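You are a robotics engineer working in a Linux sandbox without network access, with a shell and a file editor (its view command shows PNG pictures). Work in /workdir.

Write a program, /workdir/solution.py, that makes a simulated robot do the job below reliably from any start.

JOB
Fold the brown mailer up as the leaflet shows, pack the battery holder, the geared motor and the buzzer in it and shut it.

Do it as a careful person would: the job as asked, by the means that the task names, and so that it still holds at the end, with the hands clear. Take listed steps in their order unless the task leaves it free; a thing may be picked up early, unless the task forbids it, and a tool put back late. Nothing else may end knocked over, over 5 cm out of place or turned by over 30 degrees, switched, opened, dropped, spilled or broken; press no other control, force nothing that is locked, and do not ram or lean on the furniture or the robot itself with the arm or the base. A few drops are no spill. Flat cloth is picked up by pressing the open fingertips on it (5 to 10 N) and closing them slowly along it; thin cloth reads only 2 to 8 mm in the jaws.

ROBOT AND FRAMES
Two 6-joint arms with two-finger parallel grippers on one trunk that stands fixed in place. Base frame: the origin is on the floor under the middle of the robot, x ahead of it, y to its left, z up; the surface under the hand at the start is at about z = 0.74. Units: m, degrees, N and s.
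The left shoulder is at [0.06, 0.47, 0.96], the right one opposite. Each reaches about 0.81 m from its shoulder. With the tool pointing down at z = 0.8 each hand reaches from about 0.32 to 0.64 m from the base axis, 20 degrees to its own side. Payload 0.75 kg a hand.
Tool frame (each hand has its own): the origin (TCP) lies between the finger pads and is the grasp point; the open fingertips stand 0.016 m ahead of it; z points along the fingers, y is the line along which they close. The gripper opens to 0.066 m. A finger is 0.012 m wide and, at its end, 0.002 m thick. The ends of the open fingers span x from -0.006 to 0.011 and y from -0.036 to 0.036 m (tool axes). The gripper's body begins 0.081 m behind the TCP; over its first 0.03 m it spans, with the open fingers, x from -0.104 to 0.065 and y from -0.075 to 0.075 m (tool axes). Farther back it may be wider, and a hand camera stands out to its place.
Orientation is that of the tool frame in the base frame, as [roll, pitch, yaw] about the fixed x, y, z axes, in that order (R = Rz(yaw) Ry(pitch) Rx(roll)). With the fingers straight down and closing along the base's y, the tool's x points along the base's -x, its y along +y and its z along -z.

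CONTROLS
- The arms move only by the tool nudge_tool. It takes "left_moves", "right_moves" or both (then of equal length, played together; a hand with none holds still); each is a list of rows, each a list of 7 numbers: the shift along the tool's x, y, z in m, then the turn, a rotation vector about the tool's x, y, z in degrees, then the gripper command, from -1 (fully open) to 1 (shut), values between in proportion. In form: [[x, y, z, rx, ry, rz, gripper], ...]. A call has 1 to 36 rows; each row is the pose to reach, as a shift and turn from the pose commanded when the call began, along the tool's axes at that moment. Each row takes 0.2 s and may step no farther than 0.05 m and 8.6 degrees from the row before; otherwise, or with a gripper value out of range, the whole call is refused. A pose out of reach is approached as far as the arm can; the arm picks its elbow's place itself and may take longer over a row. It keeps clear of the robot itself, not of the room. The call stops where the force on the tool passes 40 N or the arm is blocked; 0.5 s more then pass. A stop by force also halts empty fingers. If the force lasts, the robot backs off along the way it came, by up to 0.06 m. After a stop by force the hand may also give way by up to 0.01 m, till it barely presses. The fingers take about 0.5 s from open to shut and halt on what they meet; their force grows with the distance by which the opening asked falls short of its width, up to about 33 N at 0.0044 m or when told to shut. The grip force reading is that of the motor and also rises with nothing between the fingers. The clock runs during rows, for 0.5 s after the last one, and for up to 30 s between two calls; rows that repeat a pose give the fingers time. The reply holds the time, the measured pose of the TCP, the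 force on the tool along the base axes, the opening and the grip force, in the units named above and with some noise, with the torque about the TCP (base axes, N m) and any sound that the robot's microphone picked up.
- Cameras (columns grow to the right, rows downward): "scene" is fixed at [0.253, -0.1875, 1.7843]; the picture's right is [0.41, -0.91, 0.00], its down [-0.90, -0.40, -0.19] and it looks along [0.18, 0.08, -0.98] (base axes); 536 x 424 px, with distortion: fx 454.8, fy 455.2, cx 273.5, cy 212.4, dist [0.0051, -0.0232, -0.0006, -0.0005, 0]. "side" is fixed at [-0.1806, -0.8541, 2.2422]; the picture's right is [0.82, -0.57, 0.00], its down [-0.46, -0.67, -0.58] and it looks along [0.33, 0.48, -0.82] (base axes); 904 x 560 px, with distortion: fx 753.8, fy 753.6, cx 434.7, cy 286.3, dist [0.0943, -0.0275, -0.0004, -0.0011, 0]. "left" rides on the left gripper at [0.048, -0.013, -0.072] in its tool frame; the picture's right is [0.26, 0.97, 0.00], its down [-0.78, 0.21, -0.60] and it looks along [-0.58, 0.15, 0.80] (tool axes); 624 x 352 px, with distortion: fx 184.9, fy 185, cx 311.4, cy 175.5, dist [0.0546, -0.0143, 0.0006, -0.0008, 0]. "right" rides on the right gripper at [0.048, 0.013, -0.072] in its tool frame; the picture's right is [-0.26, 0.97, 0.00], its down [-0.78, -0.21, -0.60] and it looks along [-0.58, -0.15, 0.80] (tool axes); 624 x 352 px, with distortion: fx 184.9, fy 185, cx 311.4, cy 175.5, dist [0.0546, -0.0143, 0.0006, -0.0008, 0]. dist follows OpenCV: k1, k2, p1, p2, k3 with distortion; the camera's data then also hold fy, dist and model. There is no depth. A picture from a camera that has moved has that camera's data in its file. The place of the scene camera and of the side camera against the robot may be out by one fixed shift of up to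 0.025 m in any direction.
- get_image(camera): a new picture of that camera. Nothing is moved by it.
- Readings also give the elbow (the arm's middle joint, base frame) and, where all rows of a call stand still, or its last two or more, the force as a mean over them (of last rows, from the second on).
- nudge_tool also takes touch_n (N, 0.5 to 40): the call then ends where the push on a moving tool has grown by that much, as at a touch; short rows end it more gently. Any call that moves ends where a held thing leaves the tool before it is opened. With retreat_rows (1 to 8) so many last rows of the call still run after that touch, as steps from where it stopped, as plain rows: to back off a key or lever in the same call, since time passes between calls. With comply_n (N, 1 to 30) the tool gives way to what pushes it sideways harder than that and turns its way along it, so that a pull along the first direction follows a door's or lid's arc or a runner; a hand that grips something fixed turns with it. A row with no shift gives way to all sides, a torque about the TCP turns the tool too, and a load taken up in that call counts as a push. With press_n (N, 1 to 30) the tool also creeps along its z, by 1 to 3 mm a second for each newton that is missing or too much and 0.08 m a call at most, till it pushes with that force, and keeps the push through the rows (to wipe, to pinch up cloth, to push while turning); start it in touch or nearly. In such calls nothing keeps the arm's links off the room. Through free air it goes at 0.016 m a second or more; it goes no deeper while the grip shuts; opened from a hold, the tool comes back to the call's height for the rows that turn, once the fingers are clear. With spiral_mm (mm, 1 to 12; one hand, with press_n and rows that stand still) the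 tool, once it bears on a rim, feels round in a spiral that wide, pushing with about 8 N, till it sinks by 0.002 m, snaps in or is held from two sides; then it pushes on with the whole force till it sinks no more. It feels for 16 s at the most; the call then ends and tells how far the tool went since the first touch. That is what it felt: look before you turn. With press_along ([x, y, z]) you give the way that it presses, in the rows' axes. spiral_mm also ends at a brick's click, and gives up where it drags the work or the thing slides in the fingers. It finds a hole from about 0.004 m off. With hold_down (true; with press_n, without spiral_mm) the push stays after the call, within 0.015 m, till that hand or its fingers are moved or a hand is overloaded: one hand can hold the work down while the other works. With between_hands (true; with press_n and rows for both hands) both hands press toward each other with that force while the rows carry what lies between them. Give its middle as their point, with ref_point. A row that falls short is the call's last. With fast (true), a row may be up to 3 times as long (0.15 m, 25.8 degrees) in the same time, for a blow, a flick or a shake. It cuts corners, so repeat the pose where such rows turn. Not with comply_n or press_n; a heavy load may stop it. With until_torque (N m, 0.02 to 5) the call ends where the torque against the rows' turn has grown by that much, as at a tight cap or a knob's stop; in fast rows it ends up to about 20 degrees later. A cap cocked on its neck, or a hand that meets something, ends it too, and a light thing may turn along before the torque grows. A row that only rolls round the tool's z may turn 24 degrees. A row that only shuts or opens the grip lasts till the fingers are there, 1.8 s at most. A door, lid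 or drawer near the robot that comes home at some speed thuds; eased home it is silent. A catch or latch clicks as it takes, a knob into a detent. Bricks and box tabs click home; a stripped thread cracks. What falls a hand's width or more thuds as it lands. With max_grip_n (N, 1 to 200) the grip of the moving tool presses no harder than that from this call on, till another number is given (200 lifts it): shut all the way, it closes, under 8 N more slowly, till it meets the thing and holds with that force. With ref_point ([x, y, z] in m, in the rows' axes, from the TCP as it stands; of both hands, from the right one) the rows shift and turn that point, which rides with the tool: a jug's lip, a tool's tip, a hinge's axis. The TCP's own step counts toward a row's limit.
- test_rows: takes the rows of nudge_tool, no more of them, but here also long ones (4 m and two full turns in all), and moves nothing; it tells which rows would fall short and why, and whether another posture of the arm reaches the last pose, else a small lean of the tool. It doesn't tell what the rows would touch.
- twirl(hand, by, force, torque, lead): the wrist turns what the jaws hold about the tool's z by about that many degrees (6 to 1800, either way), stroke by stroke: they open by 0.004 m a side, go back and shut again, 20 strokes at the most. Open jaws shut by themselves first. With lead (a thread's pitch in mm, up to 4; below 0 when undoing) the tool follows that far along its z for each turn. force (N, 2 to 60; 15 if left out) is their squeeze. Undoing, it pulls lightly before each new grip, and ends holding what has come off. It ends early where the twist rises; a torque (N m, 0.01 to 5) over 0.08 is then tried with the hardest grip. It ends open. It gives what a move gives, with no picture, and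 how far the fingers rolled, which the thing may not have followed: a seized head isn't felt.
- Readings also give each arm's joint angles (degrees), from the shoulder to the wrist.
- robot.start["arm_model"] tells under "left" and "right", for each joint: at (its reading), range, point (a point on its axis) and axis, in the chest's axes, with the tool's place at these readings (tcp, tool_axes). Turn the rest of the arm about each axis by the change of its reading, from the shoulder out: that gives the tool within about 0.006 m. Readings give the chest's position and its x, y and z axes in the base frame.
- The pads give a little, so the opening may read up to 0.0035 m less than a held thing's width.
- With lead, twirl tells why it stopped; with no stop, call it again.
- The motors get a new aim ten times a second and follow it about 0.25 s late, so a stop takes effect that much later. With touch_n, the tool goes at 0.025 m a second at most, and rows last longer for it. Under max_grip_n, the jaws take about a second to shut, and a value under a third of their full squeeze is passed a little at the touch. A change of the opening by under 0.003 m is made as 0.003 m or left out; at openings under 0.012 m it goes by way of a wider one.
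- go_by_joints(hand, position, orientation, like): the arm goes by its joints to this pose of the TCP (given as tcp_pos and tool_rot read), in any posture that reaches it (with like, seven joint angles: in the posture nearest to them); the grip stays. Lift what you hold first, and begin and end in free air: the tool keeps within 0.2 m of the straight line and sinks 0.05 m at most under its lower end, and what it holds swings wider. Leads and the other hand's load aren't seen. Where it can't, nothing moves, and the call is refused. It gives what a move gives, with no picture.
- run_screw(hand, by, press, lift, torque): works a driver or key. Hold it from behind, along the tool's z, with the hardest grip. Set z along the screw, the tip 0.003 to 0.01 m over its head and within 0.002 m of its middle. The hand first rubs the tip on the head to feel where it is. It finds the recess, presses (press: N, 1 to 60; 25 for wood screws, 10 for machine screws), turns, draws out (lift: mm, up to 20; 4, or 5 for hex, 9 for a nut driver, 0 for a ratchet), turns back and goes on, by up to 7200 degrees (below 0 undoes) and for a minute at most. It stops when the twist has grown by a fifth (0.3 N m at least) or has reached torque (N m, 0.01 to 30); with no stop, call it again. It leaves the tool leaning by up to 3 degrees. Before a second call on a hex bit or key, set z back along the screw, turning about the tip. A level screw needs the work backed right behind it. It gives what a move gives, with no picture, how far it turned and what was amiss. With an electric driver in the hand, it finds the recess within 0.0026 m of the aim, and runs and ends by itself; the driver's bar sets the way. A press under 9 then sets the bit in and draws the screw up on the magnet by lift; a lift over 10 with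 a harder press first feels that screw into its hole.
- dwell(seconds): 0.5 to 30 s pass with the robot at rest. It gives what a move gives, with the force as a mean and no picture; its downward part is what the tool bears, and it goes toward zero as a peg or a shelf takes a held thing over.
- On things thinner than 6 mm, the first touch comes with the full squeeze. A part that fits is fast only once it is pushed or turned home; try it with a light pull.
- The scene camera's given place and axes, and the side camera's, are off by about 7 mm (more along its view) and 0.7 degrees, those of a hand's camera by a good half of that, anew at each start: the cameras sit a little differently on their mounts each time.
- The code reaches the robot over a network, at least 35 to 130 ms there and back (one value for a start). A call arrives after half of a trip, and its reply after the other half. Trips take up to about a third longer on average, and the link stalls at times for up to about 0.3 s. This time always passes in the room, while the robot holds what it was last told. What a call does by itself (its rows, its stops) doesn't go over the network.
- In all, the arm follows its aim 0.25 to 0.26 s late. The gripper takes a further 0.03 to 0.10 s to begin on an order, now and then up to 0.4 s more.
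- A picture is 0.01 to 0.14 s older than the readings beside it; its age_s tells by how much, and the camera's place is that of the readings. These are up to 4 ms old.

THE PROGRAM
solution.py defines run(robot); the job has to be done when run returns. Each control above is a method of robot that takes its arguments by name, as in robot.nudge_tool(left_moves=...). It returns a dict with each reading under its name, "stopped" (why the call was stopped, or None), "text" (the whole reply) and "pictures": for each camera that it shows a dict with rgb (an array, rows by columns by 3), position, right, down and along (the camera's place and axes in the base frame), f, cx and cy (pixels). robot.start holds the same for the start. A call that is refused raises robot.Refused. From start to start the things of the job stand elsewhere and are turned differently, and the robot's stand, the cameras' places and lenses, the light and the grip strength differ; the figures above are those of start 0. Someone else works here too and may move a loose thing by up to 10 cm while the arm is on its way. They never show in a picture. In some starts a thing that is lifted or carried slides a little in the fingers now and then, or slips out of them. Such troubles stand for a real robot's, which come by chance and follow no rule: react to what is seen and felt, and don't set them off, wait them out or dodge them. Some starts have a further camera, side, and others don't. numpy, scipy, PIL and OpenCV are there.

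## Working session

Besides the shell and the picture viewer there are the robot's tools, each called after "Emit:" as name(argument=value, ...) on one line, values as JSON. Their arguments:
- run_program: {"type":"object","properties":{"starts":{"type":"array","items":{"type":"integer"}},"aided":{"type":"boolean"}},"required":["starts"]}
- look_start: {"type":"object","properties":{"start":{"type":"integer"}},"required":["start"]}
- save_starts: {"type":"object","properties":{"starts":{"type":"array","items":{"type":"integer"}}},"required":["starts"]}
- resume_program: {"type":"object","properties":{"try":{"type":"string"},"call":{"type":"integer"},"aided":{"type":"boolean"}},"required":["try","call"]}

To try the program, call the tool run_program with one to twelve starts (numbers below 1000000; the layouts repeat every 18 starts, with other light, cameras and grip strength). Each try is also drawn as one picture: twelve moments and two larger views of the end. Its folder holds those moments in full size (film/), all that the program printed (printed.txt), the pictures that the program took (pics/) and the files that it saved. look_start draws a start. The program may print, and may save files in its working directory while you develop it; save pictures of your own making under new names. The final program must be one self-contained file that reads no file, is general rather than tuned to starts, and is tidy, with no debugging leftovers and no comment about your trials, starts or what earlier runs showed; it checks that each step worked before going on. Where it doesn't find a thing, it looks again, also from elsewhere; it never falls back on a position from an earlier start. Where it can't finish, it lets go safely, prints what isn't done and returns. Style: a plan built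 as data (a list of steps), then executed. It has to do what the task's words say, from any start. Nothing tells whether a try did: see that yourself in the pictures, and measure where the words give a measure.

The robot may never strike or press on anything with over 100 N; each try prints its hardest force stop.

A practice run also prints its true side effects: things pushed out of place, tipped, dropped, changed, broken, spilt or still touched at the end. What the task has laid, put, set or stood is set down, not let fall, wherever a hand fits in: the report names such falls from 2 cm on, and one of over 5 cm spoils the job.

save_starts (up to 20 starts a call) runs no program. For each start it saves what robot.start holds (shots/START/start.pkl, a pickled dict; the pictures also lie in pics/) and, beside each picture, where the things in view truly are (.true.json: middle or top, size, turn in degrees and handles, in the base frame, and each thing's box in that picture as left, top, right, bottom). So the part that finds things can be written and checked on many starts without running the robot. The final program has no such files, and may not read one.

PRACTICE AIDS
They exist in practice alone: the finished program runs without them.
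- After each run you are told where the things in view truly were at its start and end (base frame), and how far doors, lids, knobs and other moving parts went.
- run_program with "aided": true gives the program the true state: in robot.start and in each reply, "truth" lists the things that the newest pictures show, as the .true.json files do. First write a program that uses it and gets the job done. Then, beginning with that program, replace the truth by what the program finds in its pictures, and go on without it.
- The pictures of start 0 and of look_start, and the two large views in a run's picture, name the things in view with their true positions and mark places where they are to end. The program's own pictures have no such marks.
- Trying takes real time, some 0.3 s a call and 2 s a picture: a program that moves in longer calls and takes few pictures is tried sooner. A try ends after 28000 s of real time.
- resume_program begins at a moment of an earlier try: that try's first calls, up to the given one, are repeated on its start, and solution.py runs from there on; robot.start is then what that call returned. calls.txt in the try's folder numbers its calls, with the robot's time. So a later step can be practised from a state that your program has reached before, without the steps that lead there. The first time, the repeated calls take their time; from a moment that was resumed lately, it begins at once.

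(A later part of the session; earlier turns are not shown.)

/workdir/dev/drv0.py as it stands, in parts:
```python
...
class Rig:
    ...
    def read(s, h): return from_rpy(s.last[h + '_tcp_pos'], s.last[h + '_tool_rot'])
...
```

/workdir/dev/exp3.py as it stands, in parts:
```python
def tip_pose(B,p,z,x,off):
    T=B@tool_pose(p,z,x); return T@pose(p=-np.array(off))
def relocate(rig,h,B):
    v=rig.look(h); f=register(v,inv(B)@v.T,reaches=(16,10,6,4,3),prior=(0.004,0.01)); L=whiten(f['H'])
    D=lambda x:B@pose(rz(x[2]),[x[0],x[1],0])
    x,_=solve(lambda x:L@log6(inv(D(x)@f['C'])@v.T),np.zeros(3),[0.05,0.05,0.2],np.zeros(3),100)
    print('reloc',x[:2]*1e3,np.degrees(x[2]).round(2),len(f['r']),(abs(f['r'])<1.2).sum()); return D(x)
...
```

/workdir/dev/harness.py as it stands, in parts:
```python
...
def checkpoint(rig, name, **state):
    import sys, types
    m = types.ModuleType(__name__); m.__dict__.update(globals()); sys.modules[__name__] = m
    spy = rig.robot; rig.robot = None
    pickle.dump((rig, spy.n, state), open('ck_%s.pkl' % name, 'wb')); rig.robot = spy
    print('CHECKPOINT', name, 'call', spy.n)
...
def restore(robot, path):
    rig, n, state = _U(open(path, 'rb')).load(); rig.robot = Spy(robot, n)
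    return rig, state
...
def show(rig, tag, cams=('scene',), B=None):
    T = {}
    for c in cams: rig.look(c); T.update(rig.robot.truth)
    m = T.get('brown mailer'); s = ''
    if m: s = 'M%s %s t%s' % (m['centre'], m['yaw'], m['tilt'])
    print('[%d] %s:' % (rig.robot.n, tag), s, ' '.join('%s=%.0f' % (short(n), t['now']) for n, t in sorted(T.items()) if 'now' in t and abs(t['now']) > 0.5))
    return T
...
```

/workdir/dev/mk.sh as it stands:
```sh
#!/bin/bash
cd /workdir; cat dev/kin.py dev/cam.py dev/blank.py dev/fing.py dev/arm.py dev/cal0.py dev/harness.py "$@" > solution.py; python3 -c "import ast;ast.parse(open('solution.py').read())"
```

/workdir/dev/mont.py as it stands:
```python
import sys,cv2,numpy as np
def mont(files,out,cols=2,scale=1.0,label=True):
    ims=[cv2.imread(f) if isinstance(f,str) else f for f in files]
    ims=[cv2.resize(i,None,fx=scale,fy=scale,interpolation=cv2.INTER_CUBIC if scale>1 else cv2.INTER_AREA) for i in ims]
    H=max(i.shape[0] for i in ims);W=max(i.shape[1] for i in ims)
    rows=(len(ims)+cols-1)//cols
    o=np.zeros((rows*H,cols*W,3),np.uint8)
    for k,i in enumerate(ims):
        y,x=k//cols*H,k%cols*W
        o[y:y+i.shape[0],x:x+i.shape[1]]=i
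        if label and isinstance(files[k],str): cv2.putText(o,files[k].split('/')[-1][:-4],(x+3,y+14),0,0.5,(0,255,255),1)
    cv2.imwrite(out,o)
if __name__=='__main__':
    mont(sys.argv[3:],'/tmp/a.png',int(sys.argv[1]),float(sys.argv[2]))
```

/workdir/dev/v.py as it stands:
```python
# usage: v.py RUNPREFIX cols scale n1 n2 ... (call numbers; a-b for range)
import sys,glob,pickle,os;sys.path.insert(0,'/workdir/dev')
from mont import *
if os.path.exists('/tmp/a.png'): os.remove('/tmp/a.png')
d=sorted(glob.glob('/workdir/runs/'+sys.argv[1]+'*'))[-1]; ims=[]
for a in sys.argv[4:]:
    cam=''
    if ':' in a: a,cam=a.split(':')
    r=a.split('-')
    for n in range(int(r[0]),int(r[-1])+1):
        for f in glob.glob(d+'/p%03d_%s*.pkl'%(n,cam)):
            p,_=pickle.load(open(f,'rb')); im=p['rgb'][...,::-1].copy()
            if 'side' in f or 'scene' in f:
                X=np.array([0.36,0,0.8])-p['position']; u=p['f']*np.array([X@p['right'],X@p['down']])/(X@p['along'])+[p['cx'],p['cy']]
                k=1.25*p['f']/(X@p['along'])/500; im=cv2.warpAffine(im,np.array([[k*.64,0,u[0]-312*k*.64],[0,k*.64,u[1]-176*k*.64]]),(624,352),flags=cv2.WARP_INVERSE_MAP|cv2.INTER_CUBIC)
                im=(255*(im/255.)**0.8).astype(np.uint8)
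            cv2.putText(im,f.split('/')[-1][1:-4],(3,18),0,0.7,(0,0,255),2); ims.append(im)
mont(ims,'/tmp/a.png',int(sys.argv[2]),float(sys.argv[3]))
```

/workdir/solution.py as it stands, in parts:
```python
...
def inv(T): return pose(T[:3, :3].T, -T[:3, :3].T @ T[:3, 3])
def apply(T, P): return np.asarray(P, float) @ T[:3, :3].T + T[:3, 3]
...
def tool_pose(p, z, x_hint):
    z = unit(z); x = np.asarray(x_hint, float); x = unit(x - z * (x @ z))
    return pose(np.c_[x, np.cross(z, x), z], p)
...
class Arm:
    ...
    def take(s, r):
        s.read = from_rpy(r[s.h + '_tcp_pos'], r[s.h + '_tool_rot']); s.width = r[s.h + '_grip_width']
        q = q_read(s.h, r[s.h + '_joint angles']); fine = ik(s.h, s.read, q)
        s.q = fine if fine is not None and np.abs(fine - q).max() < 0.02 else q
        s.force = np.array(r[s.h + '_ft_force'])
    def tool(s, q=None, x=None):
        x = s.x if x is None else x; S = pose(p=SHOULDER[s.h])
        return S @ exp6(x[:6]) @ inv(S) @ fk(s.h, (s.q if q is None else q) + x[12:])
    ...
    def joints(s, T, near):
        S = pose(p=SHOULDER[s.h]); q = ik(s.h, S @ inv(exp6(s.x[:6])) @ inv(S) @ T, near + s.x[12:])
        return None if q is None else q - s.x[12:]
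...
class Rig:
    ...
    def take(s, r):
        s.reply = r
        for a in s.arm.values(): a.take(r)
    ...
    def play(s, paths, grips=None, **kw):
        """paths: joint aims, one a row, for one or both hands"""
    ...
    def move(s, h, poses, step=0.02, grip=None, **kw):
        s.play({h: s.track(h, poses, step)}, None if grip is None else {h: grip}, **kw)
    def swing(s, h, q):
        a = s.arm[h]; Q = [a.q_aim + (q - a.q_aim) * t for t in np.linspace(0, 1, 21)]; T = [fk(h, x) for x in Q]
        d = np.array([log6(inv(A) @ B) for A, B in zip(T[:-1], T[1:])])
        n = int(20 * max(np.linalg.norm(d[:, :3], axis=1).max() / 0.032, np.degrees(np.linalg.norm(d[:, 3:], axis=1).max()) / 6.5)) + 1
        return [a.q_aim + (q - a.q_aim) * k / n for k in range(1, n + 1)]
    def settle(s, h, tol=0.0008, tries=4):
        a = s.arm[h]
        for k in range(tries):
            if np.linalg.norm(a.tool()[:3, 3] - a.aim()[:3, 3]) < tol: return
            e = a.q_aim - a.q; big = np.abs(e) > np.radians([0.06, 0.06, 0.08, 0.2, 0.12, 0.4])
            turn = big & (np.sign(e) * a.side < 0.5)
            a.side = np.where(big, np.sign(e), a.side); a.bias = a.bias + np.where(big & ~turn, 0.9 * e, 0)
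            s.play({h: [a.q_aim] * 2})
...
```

Emit:
resume_program(try="005_start14", call=81, aided=true)

```text
start 14: the program ran to its end; ended at 193 s after 54 calls; force stops 0; side effects: homework box is still touched; picture: runs/006_start14/film.png
truly, at the start (base frame, m): brown mailer middle [0.309, -0.025, 0.741], turned -104.0 degrees; battery holder middle [0.396, 0.338, 0.749], turned 33.0 degrees; brown mailer inside top [0.313, -0.026, 0.743], turned -104.0 degrees; geared motor middle [0.352, -0.459, 0.749], turned 122.0 degrees; buzzer middle [0.489, -0.262, 0.748], turned 80.0 degrees; brown mailer left outer wall middle [0.341, 0.104, 0.741], turned to -0.0 degrees (shut 90.0, open 0.0); brown mailer left back ear middle [0.428, 0.071, 0.741], turned to 0.0 degrees (shut 90.0, open 0.0); brown mailer left wall top middle [0.35, 0.14, 0.741], turned to 0.0 degrees (shut 90.0, open 0.0); brown mailer left front ear middle [0.25, 0.115, 0.741], turned to -0.0 degrees (shut 90.0, open 0.0); brown mailer right back ear middle [0.368, -0.165, 0.741], turned to 0.0 degrees (shut 90.0, open 0.0); brown mailer back wall middle [0.399, -0.047, 0.741], turned to -0.0 degrees (shut 90.0, open 0.0); brown mailer left inner wall middle [0.359, 0.176, 0.741], turned to 0.0 degrees (shut 90.0, open 0.0); brown mailer right lid wing middle [0.461, -0.179, 0.741], turned to 0.0 degrees (shut 90.0, open 0.0); brown mailer right inner wall middle [0.259, -0.225, 0.741], turned to 0.0 degrees (shut 90.0, open 0.0); brown mailer front wall middle [0.219, -0.002, 0.741], turned to 0.0 degrees (shut 90.0, open 0.0); brown mailer right wall top middle [0.268, -0.189, 0.741], turned to 0.0 degrees (shut 90.0, open 0.0)
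truly, at the end (base frame, m): brown mailer middle [0.313, -0.022, 0.741], turned -105.0 degrees; battery holder middle [0.421, 0.413, 0.749], turned 35.0 degrees; brown mailer inside top [0.316, -0.023, 0.743], turned -105.0 degrees; geared motor middle [0.352, -0.459, 0.749], turned 122.0 degrees; buzzer middle [0.489, -0.262, 0.748], turned 80.0 degrees; brown mailer left inner wall middle [0.365, 0.178, 0.743], turned to 0.9 degrees (shut 90.0, open 0.0); brown mailer left wall top middle [0.355, 0.143, 0.742], turned to 0.8 degrees (shut 90.0, open 0.0); brown mailer right outer wall middle [0.279, -0.15, 0.742], turned to 0.0 degrees (shut 90.0, open 0.0); brown mailer back wall middle [0.403, -0.045, 0.742], turned to 0.0 degrees (shut 90.0, open 0.0); brown mailer front wall middle [0.223, 0.002, 0.742], turned to 0.0 degrees (shut 90.0, open 0.0); brown mailer left outer wall middle [0.346, 0.107, 0.741], turned to -0.0 degrees (shut 90.0, open 0.0); brown mailer right back ear middle [0.371, -0.162, 0.742], turned to 0.0 degrees (shut 90.0, open 0.0); brown mailer right front ear middle [0.193, -0.116, 0.742], turned to 0.0 degrees (shut 90.0, open 0.0); brown mailer right wall top middle [0.27, -0.186, 0.742], turned to -0.0 degrees (shut 90.0, open 0.0); brown mailer left back ear middle [0.432, 0.073, 0.742], turned to 0.0 degrees (shut 90.0, open 0.0); brown mailer left front ear middle [0.254, 0.119, 0.742], turned to 0.0 degrees (shut 90.0, open 0.0)
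truly, parts that move: brown mailer left outer wall turns from 90 (shut) to 0 (open) degrees: -0 at the start, -0 to 8.1 on the way, -0 at the end; brown mailer left back ear turns from 90 (shut) to 0 (open) degrees: 0 at the start, 0 to 0 on the way, 0 at the end; brown mailer left wall top turns from 90 (shut) to 0 (open) degrees: 0 at the start, 0 to 5.2 on the way, 0.8 at the end; brown mailer left front ear turns from 90 (shut) to 0 (open) degrees: -0 at the start, -0 to -0 on the way, 0 at the end; brown mailer right back ear turns from 90 (shut) to 0 (open) degrees: 0 at the start, 0 to 0 on the way, 0 at the end; brown mailer back wall turns from 90 (shut) to 0 (open) degrees: -0 at the start, -0 to -0 on the way, 0 at the end; brown mailer left inner wall turns from 90 (shut) to 0 (open) degrees: 0 at the start, 0 to 5.3 on the way, 0.9 at the end; brown mailer right lid wing turns from 90 (shut) to 0 (open) degrees: 0 at the start, 0 to 0 on the way, 0 at the end
reloc [-4.1  3.6] 0.12 223 223
el 32 [-15.6  26.5 118.9 -69.2  61.6  48.4]
-0.249 0.002 [-250.3    1.     1.8] [-4.6  1.3  4. ]
-0.245 0.0005 [-246.1    1.3    1.4] [-2.8  1.8  3.4]
-0.241 0.0005 [-243.3    1.7    0. ] [-3.1  3.9  6.3]
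-0.237 0.0005 [-243.1    2.2    0. ] [-1.3  5.8  5.8]
-0.232 0.0005 [-240.8    4.     0.2] [-1.5  6.5  6.9]
[91] in: M[0.312, -0.02, 0.741] -104.0 t0 
-0.232 0.008 [-239.4    4.2    6.9] [ 8.   1.6 -6.6]
[93] in: M[0.312, -0.02, 0.741] -104.0 t0 LIW=1 LOW=1 LWT=1
-0.232 0.016 [-238.8    3.7   14.6] [ 7.9  0.2 -6.4]
[95] in: M[0.312, -0.02, 0.741] -104.0 t0 LIW=2 LOW=3 LWT=2
-0.222 0.016 [-237.7    4.9   14.1] [-1.   9.4 -0.6]
[97] in: M[0.312, -0.021, 0.741] -104.0 t0 LIW=5 LWT=5
[99] out: M[0.312, -0.021, 0.741] -104.0 t0 
reloc [ 0.3 -1.2] -0.49 181 176
el 45 [-19.4  25.4 117.8 -60.2  51.1  39.2]
-0.249 0.002 [-250.3    1.3    1.9] [-4.4  1.8  3.8]
-0.245 0.0005 [-246.7    0.7    0.5] [-3.3  2.5  3.5]
-0.241 0.0005 [-245.7    1.4    0.4] [-5.1  3.7  5.4]
-0.237 0.0005 [-239.7   -0.2    0.2] [-4.3  4.   5.9]
-0.232 0.0005 [-239.6    1.7    0.3] [-5.1  7.5  7. ]
[108] in: M[0.312, -0.021, 0.741] -104.0 t0 
-0.232 0.008 [-239.3    2.3    5.7] [ 7.7  0.1 -5.2]
[110] in: M[0.313, -0.022, 0.741] -105.0 t0 LOW=2 LWT=1
-0.232 0.016 [-231.5   -2.1   13.6] [ 5.8 -2.3 -7.2]
[112] in: M[0.313, -0.022, 0.741] -105.0 t0 LIW=1 LWT=1
-0.222 0.016 [-223.1    0.5   15.3] [-5.2  3.1  2.5]
[114] in: M[0.313, -0.022, 0.741] -105.0 t0 LIW=1 LWT=1
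[116] out: M[0.313, -0.022, 0.741] -105.0 t0 LIW=1 LWT=1
reloc [-0.2  0.4] -0.14 151 144
el 62 [-28.1  22.3 114.9 -39.4  42.1  15.3]
-0.249 0.002 [-247.8    0.4    2.8] [-4.3  3.4  3.4]
-0.245 0.001 [-243.6    1.2    2.4] [-3.9  2.5  3.1]
-0.241 0.001 [-240.1    0.3    2.6] [-4.9  3.1  3.7]
-0.237 0.001 [-239.6    1.     1.9] [-4.   5.5  3.8]
-0.232 0.001 [-238.8    2.3    0.3] [-4.9  7.9  3.6]
[127] in: M[0.313, -0.022, 0.741] -105.0 t0 LIW=1
-0.232 0.008 [-237.8    2.     7.1] [ 2.4  3.  -5.8]
[129] in: M[0.313, -0.022, 0.741] -105.0 t0 LIW=1 LOW=3 LWT=2
-0.232 0.016 [-236.9    1.5   13.9] [ 0.4  1.2 -6.8]
[131] in: M[0.313, -0.022, 0.741] -105.0 t0 LIW=2 LOW=5 LWT=3
-0.222 0.016 [-226.     2.6   15.3] [-4.7  5.3  2.3]
[133] in: M[0.313, -0.022, 0.741] -105.0 t0 LIW=5 LOW=8 LWT=5
[135] out: M[0.313, -0.022, 0.741] -105.0 t0 LIW=1 LWT=1
```

```bash
cd /workdir
python3 - <<'E'
s=open('/workdir/dev/exp3.py').read()
open('/workdir/dev/util.py','w').write(s[:s.index('def run')])
s=open('/workdir/dev/mk.sh').read().replace('dev/harness.py','dev/harness.py dev/util.py'); open('/workdir/dev/mk.sh','w').write(s)
E
cat > dev/exp4.py <<'E'
def run(robot):
    rig,st=restore(robot,'/workdir/runs/005_start14/ck_hold.pkl'); B=st['B']
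    h='left'; a=rig.arm[h]
    def P(x,y,z,el=75):
        e=np.radians(el); zz=[np.cos(e),0,-np.sin(e)]; xx=[0,-1,0]
        lo=1 if tool_pose([0,0,0],zz,xx)[2,1]<0 else -1; P.O=[0.0035,lo*0.034,0.0155]
        return tip_pose(B,[x,y,z],zz,xx,P.O)
    def arc(r,th,el=75): t=np.radians(th); return P(-0.095-r*np.cos(t),0.088,0.0005+r*np.sin(t),el)
    def rep(tag):
        T=show(rig,tag,(h,)); print('     ',apply(inv(B)@a.tool(),P.O)*1e3,a.force); return T.get('left back ear',{}).get('now',0)
    rig.play({h:rig.swing(h,a.joints(P(-0.16,0.088,0.07),a.q))})
    B=relocate(rig,h,B)
    for top in (30,60,90):
        rig.move(h,[P(-0.158,0.088,0.008)],step=0.01); rig.settle(h)
        rig.move(h,[P(-0.155,0.088,0.001),P(-0.143,0.088,0.0005)],step=0.002); rep('push')
        rig.move(h,[arc(0.048,t) for t in range(5,top+1,5)],step=0.004); rep('up%d'%top)
        rig.move(h,[arc(0.07,top)],step=0.01); now=rep('free'); rig.take(rig.robot.dwell(seconds=5)); now=rep('later')
        rig.move(h,[arc(0.07,t) for t in range(top,5,-10)])
        if now>15: break
    for top in (60,90,110,130,150):
        rig.move(h,[arc(0.07,5),arc(0.042,6)]+[arc(0.042,t,60) for t in range(10,top+1,10)],step=0.01); rep('up%d'%top)
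        rig.move(h,[arc(0.042,t,60) for t in range(top,9,-10)]+[arc(0.07,7)],step=0.01); rep('free')
    rig.take(rig.robot.dwell(seconds=20)); rep('later')
E
dev/mk.sh dev/exp4.py
```

```text
(no output)
```

Emit:
resume_program(try="005_start14", call=81, aided=true)

```text
start 14: the program ran to its end; ended at 265 s after 62 calls; force stops 0; side effects: homework box is still touched; picture: runs/007_start14/film.png
truly, at the start (base frame, m): brown mailer middle [0.309, -0.025, 0.741], turned -104.0 degrees; battery holder middle [0.396, 0.338, 0.749], turned 33.0 degrees; brown mailer inside top [0.313, -0.026, 0.743], turned -104.0 degrees; geared motor middle [0.352, -0.459, 0.749], turned 122.0 degrees; buzzer middle [0.489, -0.262, 0.748], turned 80.0 degrees; brown mailer left outer wall middle [0.341, 0.104, 0.741], turned to -0.0 degrees (shut 90.0, open 0.0); brown mailer left back ear middle [0.428, 0.071, 0.741], turned to 0.0 degrees (shut 90.0, open 0.0); brown mailer left wall top middle [0.35, 0.14, 0.741], turned to 0.0 degrees (shut 90.0, open 0.0); brown mailer left front ear middle [0.25, 0.115, 0.741], turned to -0.0 degrees (shut 90.0, open 0.0); brown mailer right back ear middle [0.368, -0.165, 0.741], turned to 0.0 degrees (shut 90.0, open 0.0); brown mailer back wall middle [0.399, -0.047, 0.741], turned to -0.0 degrees (shut 90.0, open 0.0); brown mailer left inner wall middle [0.359, 0.176, 0.741], turned to 0.0 degrees (shut 90.0, open 0.0); brown mailer right lid wing middle [0.461, -0.179, 0.741], turned to 0.0 degrees (shut 90.0, open 0.0); brown mailer right inner wall middle [0.259, -0.225, 0.741], turned to 0.0 degrees (shut 90.0, open 0.0); brown mailer front wall middle [0.219, -0.002, 0.741], turned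 to 0.0 degrees (shut 90.0, open 0.0); brown mailer right wall top middle [0.268, -0.189, 0.741], turned to 0.0 degrees (shut 90.0, open 0.0)
truly, at the end (base frame, m): brown mailer middle [0.314, -0.021, 0.741], turned -105.0 degrees; battery holder middle [0.421, 0.413, 0.749], turned 35.0 degrees; brown mailer inside top [0.318, -0.022, 0.743], turned -105.0 degrees; geared motor middle [0.352, -0.459, 0.749], turned 122.0 degrees; buzzer middle [0.489, -0.262, 0.748], turned 80.0 degrees; brown mailer left back ear middle [0.434, 0.072, 0.741], turned to 0.0 degrees (shut 90.0, open 0.0); brown mailer left outer wall middle [0.349, 0.107, 0.741], turned to -0.0 degrees (shut 90.0, open 0.0); brown mailer right outer wall middle [0.279, -0.149, 0.742], turned to 0.0 degrees (shut 90.0, open 0.0); brown mailer back wall middle [0.404, -0.045, 0.741], turned to -0.0 degrees (shut 90.0, open 0.0); brown mailer left wall top middle [0.359, 0.143, 0.741], turned to 0.0 degrees (shut 90.0, open 0.0); brown mailer front wall middle [0.224, 0.004, 0.742], turned to 0.0 degrees (shut 90.0, open 0.0); brown mailer left lid wing middle [0.521, 0.039, 0.742], turned to 0.0 degrees (shut 90.0, open 0.0); brown mailer left inner wall middle [0.368, 0.179, 0.741], turned to -0.0 degrees (shut 90.0, open 0.0); brown mailer right back ear middle [0.37, -0.162, 0.742], turned to 0.0 degrees (shut 90.0, open 0.0); brown mailer right front ear middle [0.193, -0.114, 0.742], turned to 0.0 degrees (shut 90.0, open 0.0); brown mailer right wall top middle [0.269, -0.185, 0.742], turned to -0.0 degrees (shut 90.0, open 0.0)
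truly, parts that move: brown mailer left outer wall turns from 90 (shut) to 0 (open) degrees: -0 at the start, -0 to -0 on the way, -0 at the end; brown mailer left back ear turns from 90 (shut) to 0 (open) degrees: 0 at the start, 0 to 0.4 on the way, 0 at the end; brown mailer left wall top turns from 90 (shut) to 0 (open) degrees: 0 at the start, 0 to 0 on the way, 0 at the end; brown mailer left front ear turns from 90 (shut) to 0 (open) degrees: -0 at the start, -0 to -0 on the way, 0 at the end; brown mailer right back ear turns from 90 (shut) to 0 (open) degrees: 0 at the start, 0 to 0 on the way, 0 at the end; brown mailer back wall turns from 90 (shut) to 0 (open) degrees: -0 at the start, -0 to -0 on the way, -0 at the end; brown mailer left inner wall turns from 90 (shut) to 0 (open) degrees: 0 at the start, 0 to 0 on the way, -0 at the end; brown mailer right lid wing turns from 90 (shut) to 0 (open) degrees: 0 at the start, 0 to 0 on the way, 0 at the end
reloc [-4.3  2.1] -0.09 165 154
[86] push: M[0.312, -0.02, 0.741] -104.0 t0 
      [-150.2   91.6    0.7] [-8.   9.4  2.7]
[88] up30: M[0.312, -0.02, 0.741] -104.0 t0 
      [-138.8   87.7   23.8] [ 0.1 -0.6 -5.7]
[90] free: M[0.312, -0.02, 0.741] -104.0 t0 
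      [-155.9   86.5   35.4] [ 7.9 -8.5 -5.1]
[92] later: M[0.312, -0.02, 0.741] -104.0 t0 
      [-155.9   86.3   35.4] [ 7.9 -9.3 -5.2]
[100] push: M[0.312, -0.02, 0.741] -104.0 t0 
      [-150.    90.4    0.2] [-9.4 10.7  5. ]
[102] up60: M[0.313, -0.021, 0.741] -105.0 t0 
      [-118.7   87.8   42.3] [-8.   7.8  1.5]
[104] free: M[0.313, -0.021, 0.741] -105.0 t0 
      [-129.6   86.8   58.6] [ 9.9 -9.5 -3.2]
[106] later: M[0.313, -0.021, 0.741] -105.0 t0 
      [-129.8   86.6   58.5] [ 8.9 -8.9 -3.7]
[114] push: M[0.313, -0.021, 0.741] -105.0 t0 
      [-149.2   91.7    0.3] [-10.2  10.4   4.7]
[116] up90: M[0.314, -0.021, 0.741] -105.0 t0 
      [-95.2  89.6  49.2] [-7.6  9.2  0.9]
[118] free: M[0.314, -0.021, 0.741] -105.0 t0 
      [-94.6  89.5  68.7] [ 0.8 -0.4 -6.1]
[120] later: M[0.314, -0.021, 0.741] -105.0 t0 
      [-94.4  89.6  69.9] [ 3.4 -3.  -4.9]
[123] up60: M[0.314, -0.021, 0.741] -105.0 t0 
      [-115.1   89.    37.4] [ 0.4 -0.7 -5.8]
[125] free: M[0.314, -0.021, 0.741] -105.0 t0 
      [-162.9   89.7   10.3] [-6.4  7.   2.5]
[127] up90: M[0.314, -0.021, 0.741] -105.0 t0 
      [-93.3  89.   43. ] [-7.9  7.1  1.2]
[129] free: M[0.314, -0.021, 0.741] -105.0 t0 
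      [-162.7   89.     9.3] [-7.   6.1  1.6]
[131] up110: M[0.314, -0.021, 0.741] -105.0 t0 
      [-81.5  89.5  39.6] [-9.4  7.5  2.2]
[133] free: M[0.314, -0.021, 0.741] -105.0 t0 
      [-163.    89.4   10.1] [-6.8  7.   2.1]
[135] up130: M[0.314, -0.021, 0.741] -105.0 t0 
      [-68.4  89.3  32.8] [-5.4  6.1  2.5]
[137] free: M[0.314, -0.021, 0.741] -105.0 t0 
      [-162.3   88.8    9. ] [-8.   7.   1.2]
[139] up150: M[0.314, -0.021, 0.741] -105.0 t0 
      [-57.7  86.7  23.2] [-7.6  8.2  2.9]
[141] free: M[0.314, -0.021, 0.741] -105.0 t0 
      [-164.3   89.     9.7] [-8.4  7.2  2.1]
[143] later: M[0.314, -0.021, 0.741] -105.0 t0 
      [-164.7   89.2    9.8] [-7.7  5.8  2. ]
```

```bash
cd /workdir; sed -i "s/'%s=%.0f' % (short(n), t\['now'\])/'%s=%.1f' % (short(n), t['now'])/; s/abs(t\['now'\]) > 0.5/abs(t['now']) > 0.15/" dev/harness.py
cat > dev/exp5.py <<'E'
def run(robot):
    rig,st=restore(robot,'/workdir/runs/005_start14/ck_hold.pkl'); B=st['B']
    h='left'; a=rig.arm[h]
    def P(x,y,z,el=62):
        e=np.radians(el); zz=[np.cos(e),0,-np.sin(e)]; xx=[0,-1,0]
        lo=1 if tool_pose([0,0,0],zz,xx)[2,1]<0 else -1; P.O=[0.0035,lo*0.034,0.0155]
        return tip_pose(B,[x,y,z],zz,xx,P.O)
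    def arc(r,th,el=62): t=np.radians(th); return P(-0.098-r*np.cos(t),0.0,0.0005+r*np.sin(t),el)
    def rep(tag,cams=(h,)):
        T=show(rig,tag+' %s'%(apply(inv(B)@a.tool(),P.O)*1e3),cams); return [T.get('left '+n,{}).get('now',0) for n in ('outer wall','wall top','inner wall')]
    rig.play({h:rig.swing(h,a.joints(P(-0.25,0,0.07),a.q))})
    B=relocate(rig,h,B)
    for k in range(3):
        rig.move(h,[P(-0.252,0,0.008)],step=0.01); rig.settle(h)
        rig.move(h,[P(-0.248,0,0.0015),P(-0.23,0,0.001)],step=0.002); rep('push')
        rig.move(h,[P(-0.23,0,0.01)],step=0.002); rep('up')
        rig.move(h,[P(-0.228,0,0.02)],step=0.002); rep('up')
        rig.move(h,[P(-0.215,0,0.02)],step=0.002); an=rep('in')
        if 0.068*np.sin(np.radians(an[0]))+0.07*np.sin(np.radians(sum(an)))>0.027: break
        rig.move(h,[P(-0.26,0,0.02)],step=0.005); rep('out')
    else: return
    checkpoint(rig,'under',B=B)
    for top in (30,50,70,90):
        rig.move(h,[arc(0.11,10,45),arc(0.06,20,45)]+[arc(0.06,t,45) for t in range(20,top+1,10)],step=0.01); rep('up%d'%top,(h,'side'))
        rig.move(h,[arc(0.06,t,45) for t in range(top,9,-10)]+[P(-0.22,0,0.004,45)],step=0.01); rep('free',(h,'side'))
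    rig.take(rig.robot.dwell(seconds=20)); rep('later',(h,'side'))
E
dev/mk.sh dev/exp5.py
```

```text
(no output)
```

Emit:
resume_program(try="005_start14", call=81, aided=true)

```text
start 14: the program ran to its end; ended at 224 s after 52 calls; force stops 0; side effects: homework box is still touched; picture: runs/008_start14/film.png
truly, at the start (base frame, m): brown mailer middle [0.309, -0.025, 0.741], turned -104.0 degrees; battery holder middle [0.396, 0.338, 0.749], turned 33.0 degrees; brown mailer inside top [0.313, -0.026, 0.743], turned -104.0 degrees; geared motor middle [0.352, -0.459, 0.749], turned 122.0 degrees; buzzer middle [0.489, -0.262, 0.748], turned 80.0 degrees; brown mailer left outer wall middle [0.341, 0.104, 0.741], turned to -0.0 degrees (shut 90.0, open 0.0); brown mailer left back ear middle [0.428, 0.071, 0.741], turned to 0.0 degrees (shut 90.0, open 0.0); brown mailer left wall top middle [0.35, 0.14, 0.741], turned to 0.0 degrees (shut 90.0, open 0.0); brown mailer left front ear middle [0.25, 0.115, 0.741], turned to -0.0 degrees (shut 90.0, open 0.0); brown mailer right back ear middle [0.368, -0.165, 0.741], turned to 0.0 degrees (shut 90.0, open 0.0); brown mailer back wall middle [0.399, -0.047, 0.741], turned to -0.0 degrees (shut 90.0, open 0.0); brown mailer left inner wall middle [0.359, 0.176, 0.741], turned to 0.0 degrees (shut 90.0, open 0.0); brown mailer right lid wing middle [0.461, -0.179, 0.741], turned to 0.0 degrees (shut 90.0, open 0.0); brown mailer right inner wall middle [0.259, -0.225, 0.741], turned to 0.0 degrees (shut 90.0, open 0.0); brown mailer front wall middle [0.219, -0.002, 0.741], turned to 0.0 degrees (shut 90.0, open 0.0); brown mailer right wall top middle [0.268, -0.189, 0.741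], turned to 0.0 degrees (shut 90.0, open 0.0)
truly, at the end (base frame, m): brown mailer middle [0.313, -0.022, 0.741], turned -104.0 degrees; brown mailer inside top [0.317, -0.023, 0.743], turned -104.0 degrees; geared motor middle [0.352, -0.459, 0.749], turned 122.0 degrees; buzzer middle [0.489, -0.262, 0.748], turned 80.0 degrees; brown mailer left inner wall middle [0.36, 0.161, 0.801], turned to 1.0 degrees (shut 90.0, open 0.0); brown mailer left wall top middle [0.352, 0.132, 0.78], turned to 0.9 degrees (shut 90.0, open 0.0); brown mailer left outer wall middle [0.344, 0.101, 0.76], turned to 33.0 degrees (shut 90.0, open 0.0); brown mailer right outer wall middle [0.28, -0.15, 0.742], turned to 0.0 degrees (shut 90.0, open 0.0); brown mailer back wall middle [0.403, -0.045, 0.741], turned to -0.0 degrees (shut 90.0, open 0.0); brown mailer front wall middle [0.223, 0.001, 0.742], turned to 0.0 degrees (shut 90.0, open 0.0); brown mailer right back ear middle [0.371, -0.162, 0.742], turned to 0.0 degrees (shut 90.0, open 0.0); brown mailer right front ear middle [0.194, -0.116, 0.742], turned to 0.0 degrees (shut 90.0, open 0.0); brown mailer left back ear middle [0.432, 0.073, 0.742], turned to 0.0 degrees (shut 90.0, open 0.0); brown mailer left front ear middle [0.254, 0.119, 0.742], turned to 0.0 degrees (shut 90.0, open 0.0); brown mailer right wall top middle [0.27, -0.186, 0.742], turned to -0.0 degrees (shut 90.0, open 0.0); brown mailer right inner wall middle [0.261, -0.222, 0.742], turned to -0.0 degrees (shut 90.0, open 0.0)
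truly, parts that move: brown mailer left outer wall turns from 90 (shut) to 0 (open) degrees: -0 at the start, -0 to 88.5 on the way, 33 at the end; brown mailer left back ear turns from 90 (shut) to 0 (open) degrees: 0 at the start, 0 to 0 on the way, 0 at the end; brown mailer left wall top turns from 90 (shut) to 0 (open) degrees: 0 at the start, 0 to 7.1 on the way, 0.9 at the end; brown mailer left front ear turns from 90 (shut) to 0 (open) degrees: -0 at the start, -0 to -0 on the way, 0 at the end; brown mailer right back ear turns from 90 (shut) to 0 (open) degrees: 0 at the start, 0 to 0 on the way, 0 at the end; brown mailer back wall turns from 90 (shut) to 0 (open) degrees: -0 at the start, -0 to -0 on the way, -0 at the end; brown mailer left inner wall turns from 90 (shut) to 0 (open) degrees: 0 at the start, 0 to 6.5 on the way, 1 at the end; brown mailer right lid wing turns from 90 (shut) to 0 (open) degrees: 0 at the start, 0 to 0 on the way, 0 at the end
reloc [-4.  3.] 0.08 182 180
[89] push [-239.5    2.     0.9]: M[0.312, -0.02, 0.741] -104.0 t0 
[91] up [-239.     3.9    8.3]: M[0.313, -0.021, 0.741] -105.0 t0 LIW=1.5 LOW=1.4 LWT=1.6
[93] up [-227.2   -0.4   19.9]: M[0.313, -0.021, 0.741] -105.0 t0 LIW=1.1 LOW=0.2 LWT=1.0
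[95] in [-215.4    0.7   21.9]: M[0.313, -0.021, 0.741] -105.0 t0 LIW=1.1 LOW=0.2 LWT=1.0
[97] out [-259.9   -1.2   18.1]: M[0.313, -0.021, 0.741] -105.0 t0 LIW=1.1 LOW=0.2 LWT=1.0
[100] push [-237.6    2.3    0.8]: M[0.313, -0.021, 0.741] -105.0 t0 LIW=1.1 LOW=0.8 LWT=1.0
[102] up [-236.5    3.     8.8]: M[0.313, -0.021, 0.741] -105.0 t0 LIW=1.9 LOW=3.6 LWT=2.2
[104] up [-233.9    2.9   19.2]: M[0.313, -0.021, 0.741] -105.0 t0 LIW=4.5 LOW=6.4 LWT=4.9
[106] in [-219.     1.5   20.3]: M[0.313, -0.021, 0.741] -105.0 t0 LIW=6.5 LOW=10.7 LWT=7.1
CHECKPOINT under call 106
[109] up30 [-153.8    1.2   29.7]: M[0.313, -0.021, 0.741] -105.0 t0 LIW=3.7 LOW=30.8 LWT=4.6
[112] free [-220.1    0.2    4. ]: M[0.313, -0.021, 0.741] -105.0 t0 LIW=1.3 LOW=11.4 LWT=1.3
[115] up50 [-140.3    1.    44.1]: M[0.313, -0.022, 0.741] -105.0 t0 LIW=1.3 LOW=46.9 LWT=1.3
[118] free [-219.8   -2.3    3. ]: M[0.313, -0.022, 0.741] -105.0 t0 LIW=1.3 LOW=19.9 LWT=1.3
[121] up70 [-123.2    0.2   54.5]: M[0.313, -0.022, 0.741] -104.0 t0 LIW=1.3 LOW=66.4 LWT=1.3
[124] free [-220.    -1.3    3.9]: M[0.313, -0.022, 0.741] -104.0 t0 LIW=1.3 LOW=29.8 LWT=1.3
[127] up90 [-101.2    1.    60.1]: M[0.313, -0.022, 0.741] -104.0 t0 LIW=1.3 LOW=88.5 LWT=1.3
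[130] free [-218.1   -1.2    4.1]: M[0.313, -0.022, 0.741] -104.0 t0 LIW=1.1 LOW=33.0 LWT=0.9
[133] later [-218.2   -1.3    4.2]: M[0.313, -0.022, 0.741] -104.0 t0 LIW=1.0 LOW=33.0 LWT=0.9
```

```bash
cd /workdir; ls runs dev
python3 dev/v.py 008 2 1 126-127 129-130
```

```text
dev:
all.py
arm.py
blank.py
cal0.py
cam.py
drv0.py
exp1.py
exp2.py
exp3.py
exp4.py
exp5.py
fing.py
fiterr.py
harness.py
kin.py
mk.sh
mont.py
ortho.py
regall.py
util.py
v.py

runs:
002_start0
003_start12
003_start14
004_start14
005_start14
006_start14
007_start14
008_start14
```

View /tmp/a.png

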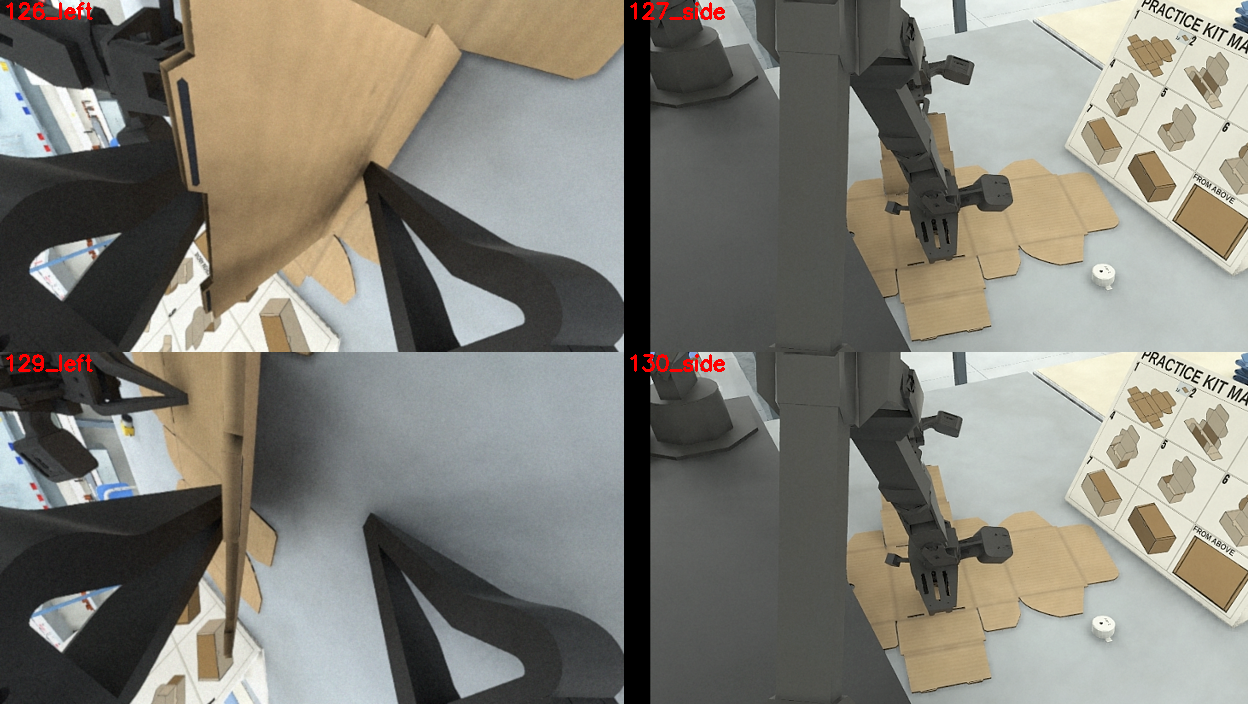

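```bash
cd /workdir; cat > dev/exp6.py <<'E'
def run(robot):
    rig,st=restore(robot,'/workdir/runs/008_start14/ck_under.pkl'); B=st['B']
    h='left'; a=rig.arm[h]; C=[0.0035,0,0.0155]
    def P(x,y,z,el=62,O=C):
        e=np.radians(el); zz=[np.cos(e),0,-np.sin(e)]; xx=[0,-1,0]
        return tip_pose(B,[x,y,z],zz,xx,O)
    lo=1 if (inv(B)@P(0,0,0))[2,1]<0 else -1; O=[0.0035,lo*0.034,0.0155]
    def arc(r,th,el=62,O=C): t=np.radians(th); return P(-0.098-r*np.cos(t),0.0,0.0005+r*np.sin(t),el,O)
    def rep(tag,cams=(h,'scene')):
        T=show(rig,tag+' %s'%(apply(inv(B)@a.tool(),C)*1e3),cams)
    rig.move(h,[arc(0.11,10,45,O),arc(0.06,20,45,O),arc(0.06,50,45,O),arc(0.06,25,45,O),arc(0.11,10,45,O),P(-0.26,0,0.015,62,O)],step=0.01)
    rig.move(h,[P(-0.28,0,0.03,50)],grip=1); rep('closed')
    zz=[-0.6,0,-0.8]; R=lambda x,z:tip_pose(B,[x,0,z],zz,[0,-1,0],C)
    rig.move('right',[R(0.03,0.03),R(0.09,0.03),R(0.09,0.008)]); rig.move('right',[R(0.09,-0.002)],step=0.002); B=relocate(rig,h,B)
    for top in (70,90,110,130,150,165):
        el=lambda t:45+max(0,t-90)*0.2
        rig.move(h,[P(-0.26,0,0.01,45),arc(0.11,8,45),arc(0.06,20,45)]+[arc(0.06,t,el(t)) for t in np.linspace(20,top,10)],step=0.01); rep('up%d'%top)
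        rig.move(h,[arc(0.06,t,el(t)) for t in np.linspace(top,20,10)]+[P(-0.22,0,0.01,45),P(-0.26,0,0.01,45)],step=0.01); rep('free')
    rig.take(rig.robot.dwell(seconds=30)); rep('later')
    rig.take(rig.robot.dwell(seconds=30)); rep('later')
    checkpoint(rig,'over',B=B)
E
dev/mk.sh dev/exp6.py
```

```text
(no output)
```

Emit:
resume_program(try="008_start14", call=106, aided=true)

```text
start 14: the program crashed; ended at 250 s after 38 calls; force stops 1, the hardest at 40 N; side effects: homework box is still touched; homework box left side is still touched; picture: runs/009_start14/film.png
truly, at the start (base frame, m): brown mailer middle [0.309, -0.025, 0.741], turned -104.0 degrees; battery holder middle [0.396, 0.338, 0.749], turned 33.0 degrees; brown mailer inside top [0.313, -0.026, 0.743], turned -104.0 degrees; geared motor middle [0.352, -0.459, 0.749], turned 122.0 degrees; buzzer middle [0.489, -0.262, 0.748], turned 80.0 degrees; brown mailer left outer wall middle [0.341, 0.104, 0.741], turned to -0.0 degrees (shut 90.0, open 0.0); brown mailer left back ear middle [0.428, 0.071, 0.741], turned to 0.0 degrees (shut 90.0, open 0.0); brown mailer left wall top middle [0.35, 0.14, 0.741], turned to 0.0 degrees (shut 90.0, open 0.0); brown mailer left front ear middle [0.25, 0.115, 0.741], turned to -0.0 degrees (shut 90.0, open 0.0); brown mailer right back ear middle [0.368, -0.165, 0.741], turned to 0.0 degrees (shut 90.0, open 0.0); brown mailer back wall middle [0.399, -0.047, 0.741], turned to -0.0 degrees (shut 90.0, open 0.0); brown mailer left inner wall middle [0.359, 0.176, 0.741], turned to 0.0 degrees (shut 90.0, open 0.0); brown mailer right lid wing middle [0.461, -0.179, 0.741], turned to 0.0 degrees (shut 90.0, open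 0.0); brown mailer right inner wall middle [0.259, -0.225, 0.741], turned to 0.0 degrees (shut 90.0, open 0.0); brown mailer front wall middle [0.219, -0.002, 0.741], turned to 0.0 degrees (shut 90.0, open 0.0); brown mailer right wall top middle [0.268, -0.189, 0.741], turned to 0.0 degrees (shut 90.0, open 0.0)
truly, at the end (base frame, m): brown mailer middle [0.324, -0.023, 0.741], turned -108.0 degrees; battery holder middle [0.421, 0.413, 0.749], turned 35.0 degrees; brown mailer inside top [0.328, -0.024, 0.743], turned -108.0 degrees; geared motor middle [0.352, -0.459, 0.749], turned 122.0 degrees; buzzer middle [0.489, -0.262, 0.748], turned 80.0 degrees; brown mailer left wall top middle [0.338, 0.018, 0.787], turned to -5.6 degrees (shut 90.0, open 0.0); brown mailer left outer wall middle [0.347, 0.045, 0.763], turned to 140.3 degrees (shut 90.0, open 0.0); brown mailer right outer wall middle [0.282, -0.149, 0.742], turned to 0.1 degrees (shut 90.0, open 0.0); brown mailer left inner wall middle [0.336, 0.012, 0.823], turned to -37.5 degrees (shut 90.0, open 0.0); brown mailer right wall top middle [0.271, -0.184, 0.742], turned to 0.0 degrees (shut 90.0, open 0.0); brown mailer right back ear middle [0.373, -0.167, 0.742], turned to 0.0 degrees (shut 90.0, open 0.0); brown mailer right front ear middle [0.199, -0.109, 0.742], turned to 0.0 degrees (shut 90.0, open 0.0); brown mailer right inner wall middle [0.259, -0.219, 0.742], turned to -0.0 degrees (shut 90.0, open 0.0); brown mailer left front ear middle [0.275, 0.121, 0.742], turned to 0.0 degrees (shut 90.0, open 0.0); brown mailer front wall middle [0.236, 0.006, 0.741], turned to 0.0 degrees (shut 90.0, open 0.0); brown mailer left back ear middle [0.449, 0.063, 0.742], turned to 0.1 degrees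 (shut 90.0, open 0.0)
truly, parts that move: brown mailer left outer wall turns from 90 (shut) to 0 (open) degrees: -0 at the start, -0 to 142.3 on the way, 140.3 at the end; brown mailer left back ear turns from 90 (shut) to 0 (open) degrees: 0 at the start, 0 to 0.1 on the way, 0.1 at the end; brown mailer left wall top turns from 90 (shut) to 0 (open) degrees: 0 at the start, -9.6 to 7.1 on the way, -5.6 at the end; brown mailer left front ear turns from 90 (shut) to 0 (open) degrees: -0 at the start, -0 to -0 on the way, 0 at the end; brown mailer right back ear turns from 90 (shut) to 0 (open) degrees: 0 at the start, 0 to 0 on the way, 0 at the end; brown mailer back wall turns from 90 (shut) to 0 (open) degrees: -0 at the start, -0 to -0 on the way, -0 at the end; brown mailer left inner wall turns from 90 (shut) to 0 (open) degrees: 0 at the start, -60.4 to 6.5 on the way, -37.5 at the end; brown mailer right lid wing turns from 90 (shut) to 0 (open) degrees: 0 at the start, 0 to 0 on the way, 0 at the end
[110] closed [-281.4   -0.8   30.4]: M[0.313, -0.021, 0.741] -105.0 t0 LOW=12.8
reloc [-1.7  3.3] -0.84 139 137
[116] up70 [-119.9    1.6   56.8]: M[0.318, -0.019, 0.741] -106.0 t0 LIW=-57.0 LOW=101.1 LWT=-8.9
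[119] free [-259.7   -0.4   12.1]: M[0.316, -0.019, 0.741] -105.0 t0 LIW=-41.2 LOW=50.1 LWT=-7.1
[122] up90 [-100.9    2.4   61.9]: M[0.318, -0.019, 0.741] -106.0 t0 LIW=-57.1 LOW=111.1 LWT=-9.6
[125] free [-260.5    0.1   11.6]: M[0.317, -0.018, 0.741] -105.0 t0 LIW=-42.3 LOW=55.3 LWT=-7.5
[128] up110 [-79.2   3.5  59.3]: M[0.318, -0.019, 0.741] -106.0 t0 LIW=-60.4 LOW=124.7 LWT=-9.4
[131] free [-260.5   -0.5   11.8]: M[0.318, -0.019, 0.741] -106.0 t0 LIW=-37.9 LOW=62.6 LWT=-5.7
[134] up130 [-60.5   1.9  46.8]: M[0.318, -0.019, 0.741] -106.0 t0 LIW=-37.4 LOW=132.8 LWT=-5.5
[137] free [-258.    -0.7   10.5]: M[0.318, -0.019, 0.741] -106.0 t0 LIW=-37.9 LOW=68.2 LWT=-5.6
[140] up150 [-53.2   6.3  38.7]: M[0.321, -0.02, 0.741] -107.0 t0 LIW=-37.5 LOW=142.3 LWT=-5.6
[143] free [-258.8   -0.9   10.2]: M[0.321, -0.02, 0.741] -107.0 t0 LIW=-37.8 LOW=74.9 LWT=-5.6
Traceback (most recent call last):
  File "solution.py", line 373, in run
    rig.move(h,[P(-0.26,0,0.01,45),arc(0.11,8,45),arc(0.06,20,45)]+[arc(0.06,t,el(t)) for t in np.linspace(20,top,10)],step=0.01); rep('up%d'%top)
    ~~~~~~~~^^^^^^^^^^^^^^^^^^^^^^^^^^^^^^^^^^^^^^^^^^^^^^^^^^^^^^^^^^^^^^^^^^^^^^^^^^^^^^^^^^^^^^^^^^^^^^^^^^^^^^^^^^^^^^^^^^^^^
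  File "solution.py", line 254, in move
    s.play({h: s.track(h, poses, step)}, None if grip is None else {h: grip}, **kw)
    ~~~~~~^^^^^^^^^^^^^^^^^^^^^^^^^^^^^^^^^^^^^^^^^^^^^^^^^^^^^^^^^^^^^^^^^^^^^^^^^
  File "solution.py", line 240, in play
    if s.reply['stopped']: raise Trouble(s.reply['stopped'])
                           ^^^^^^^^^^^^^^^^^^^^^^^^^^^^^^^^^
<run_path>.Trouble: stopped in row 31 (right hand): the force on the tool passed its limit at 40 N (the readings are from after the stop); the commanded pose is now the measured one
```

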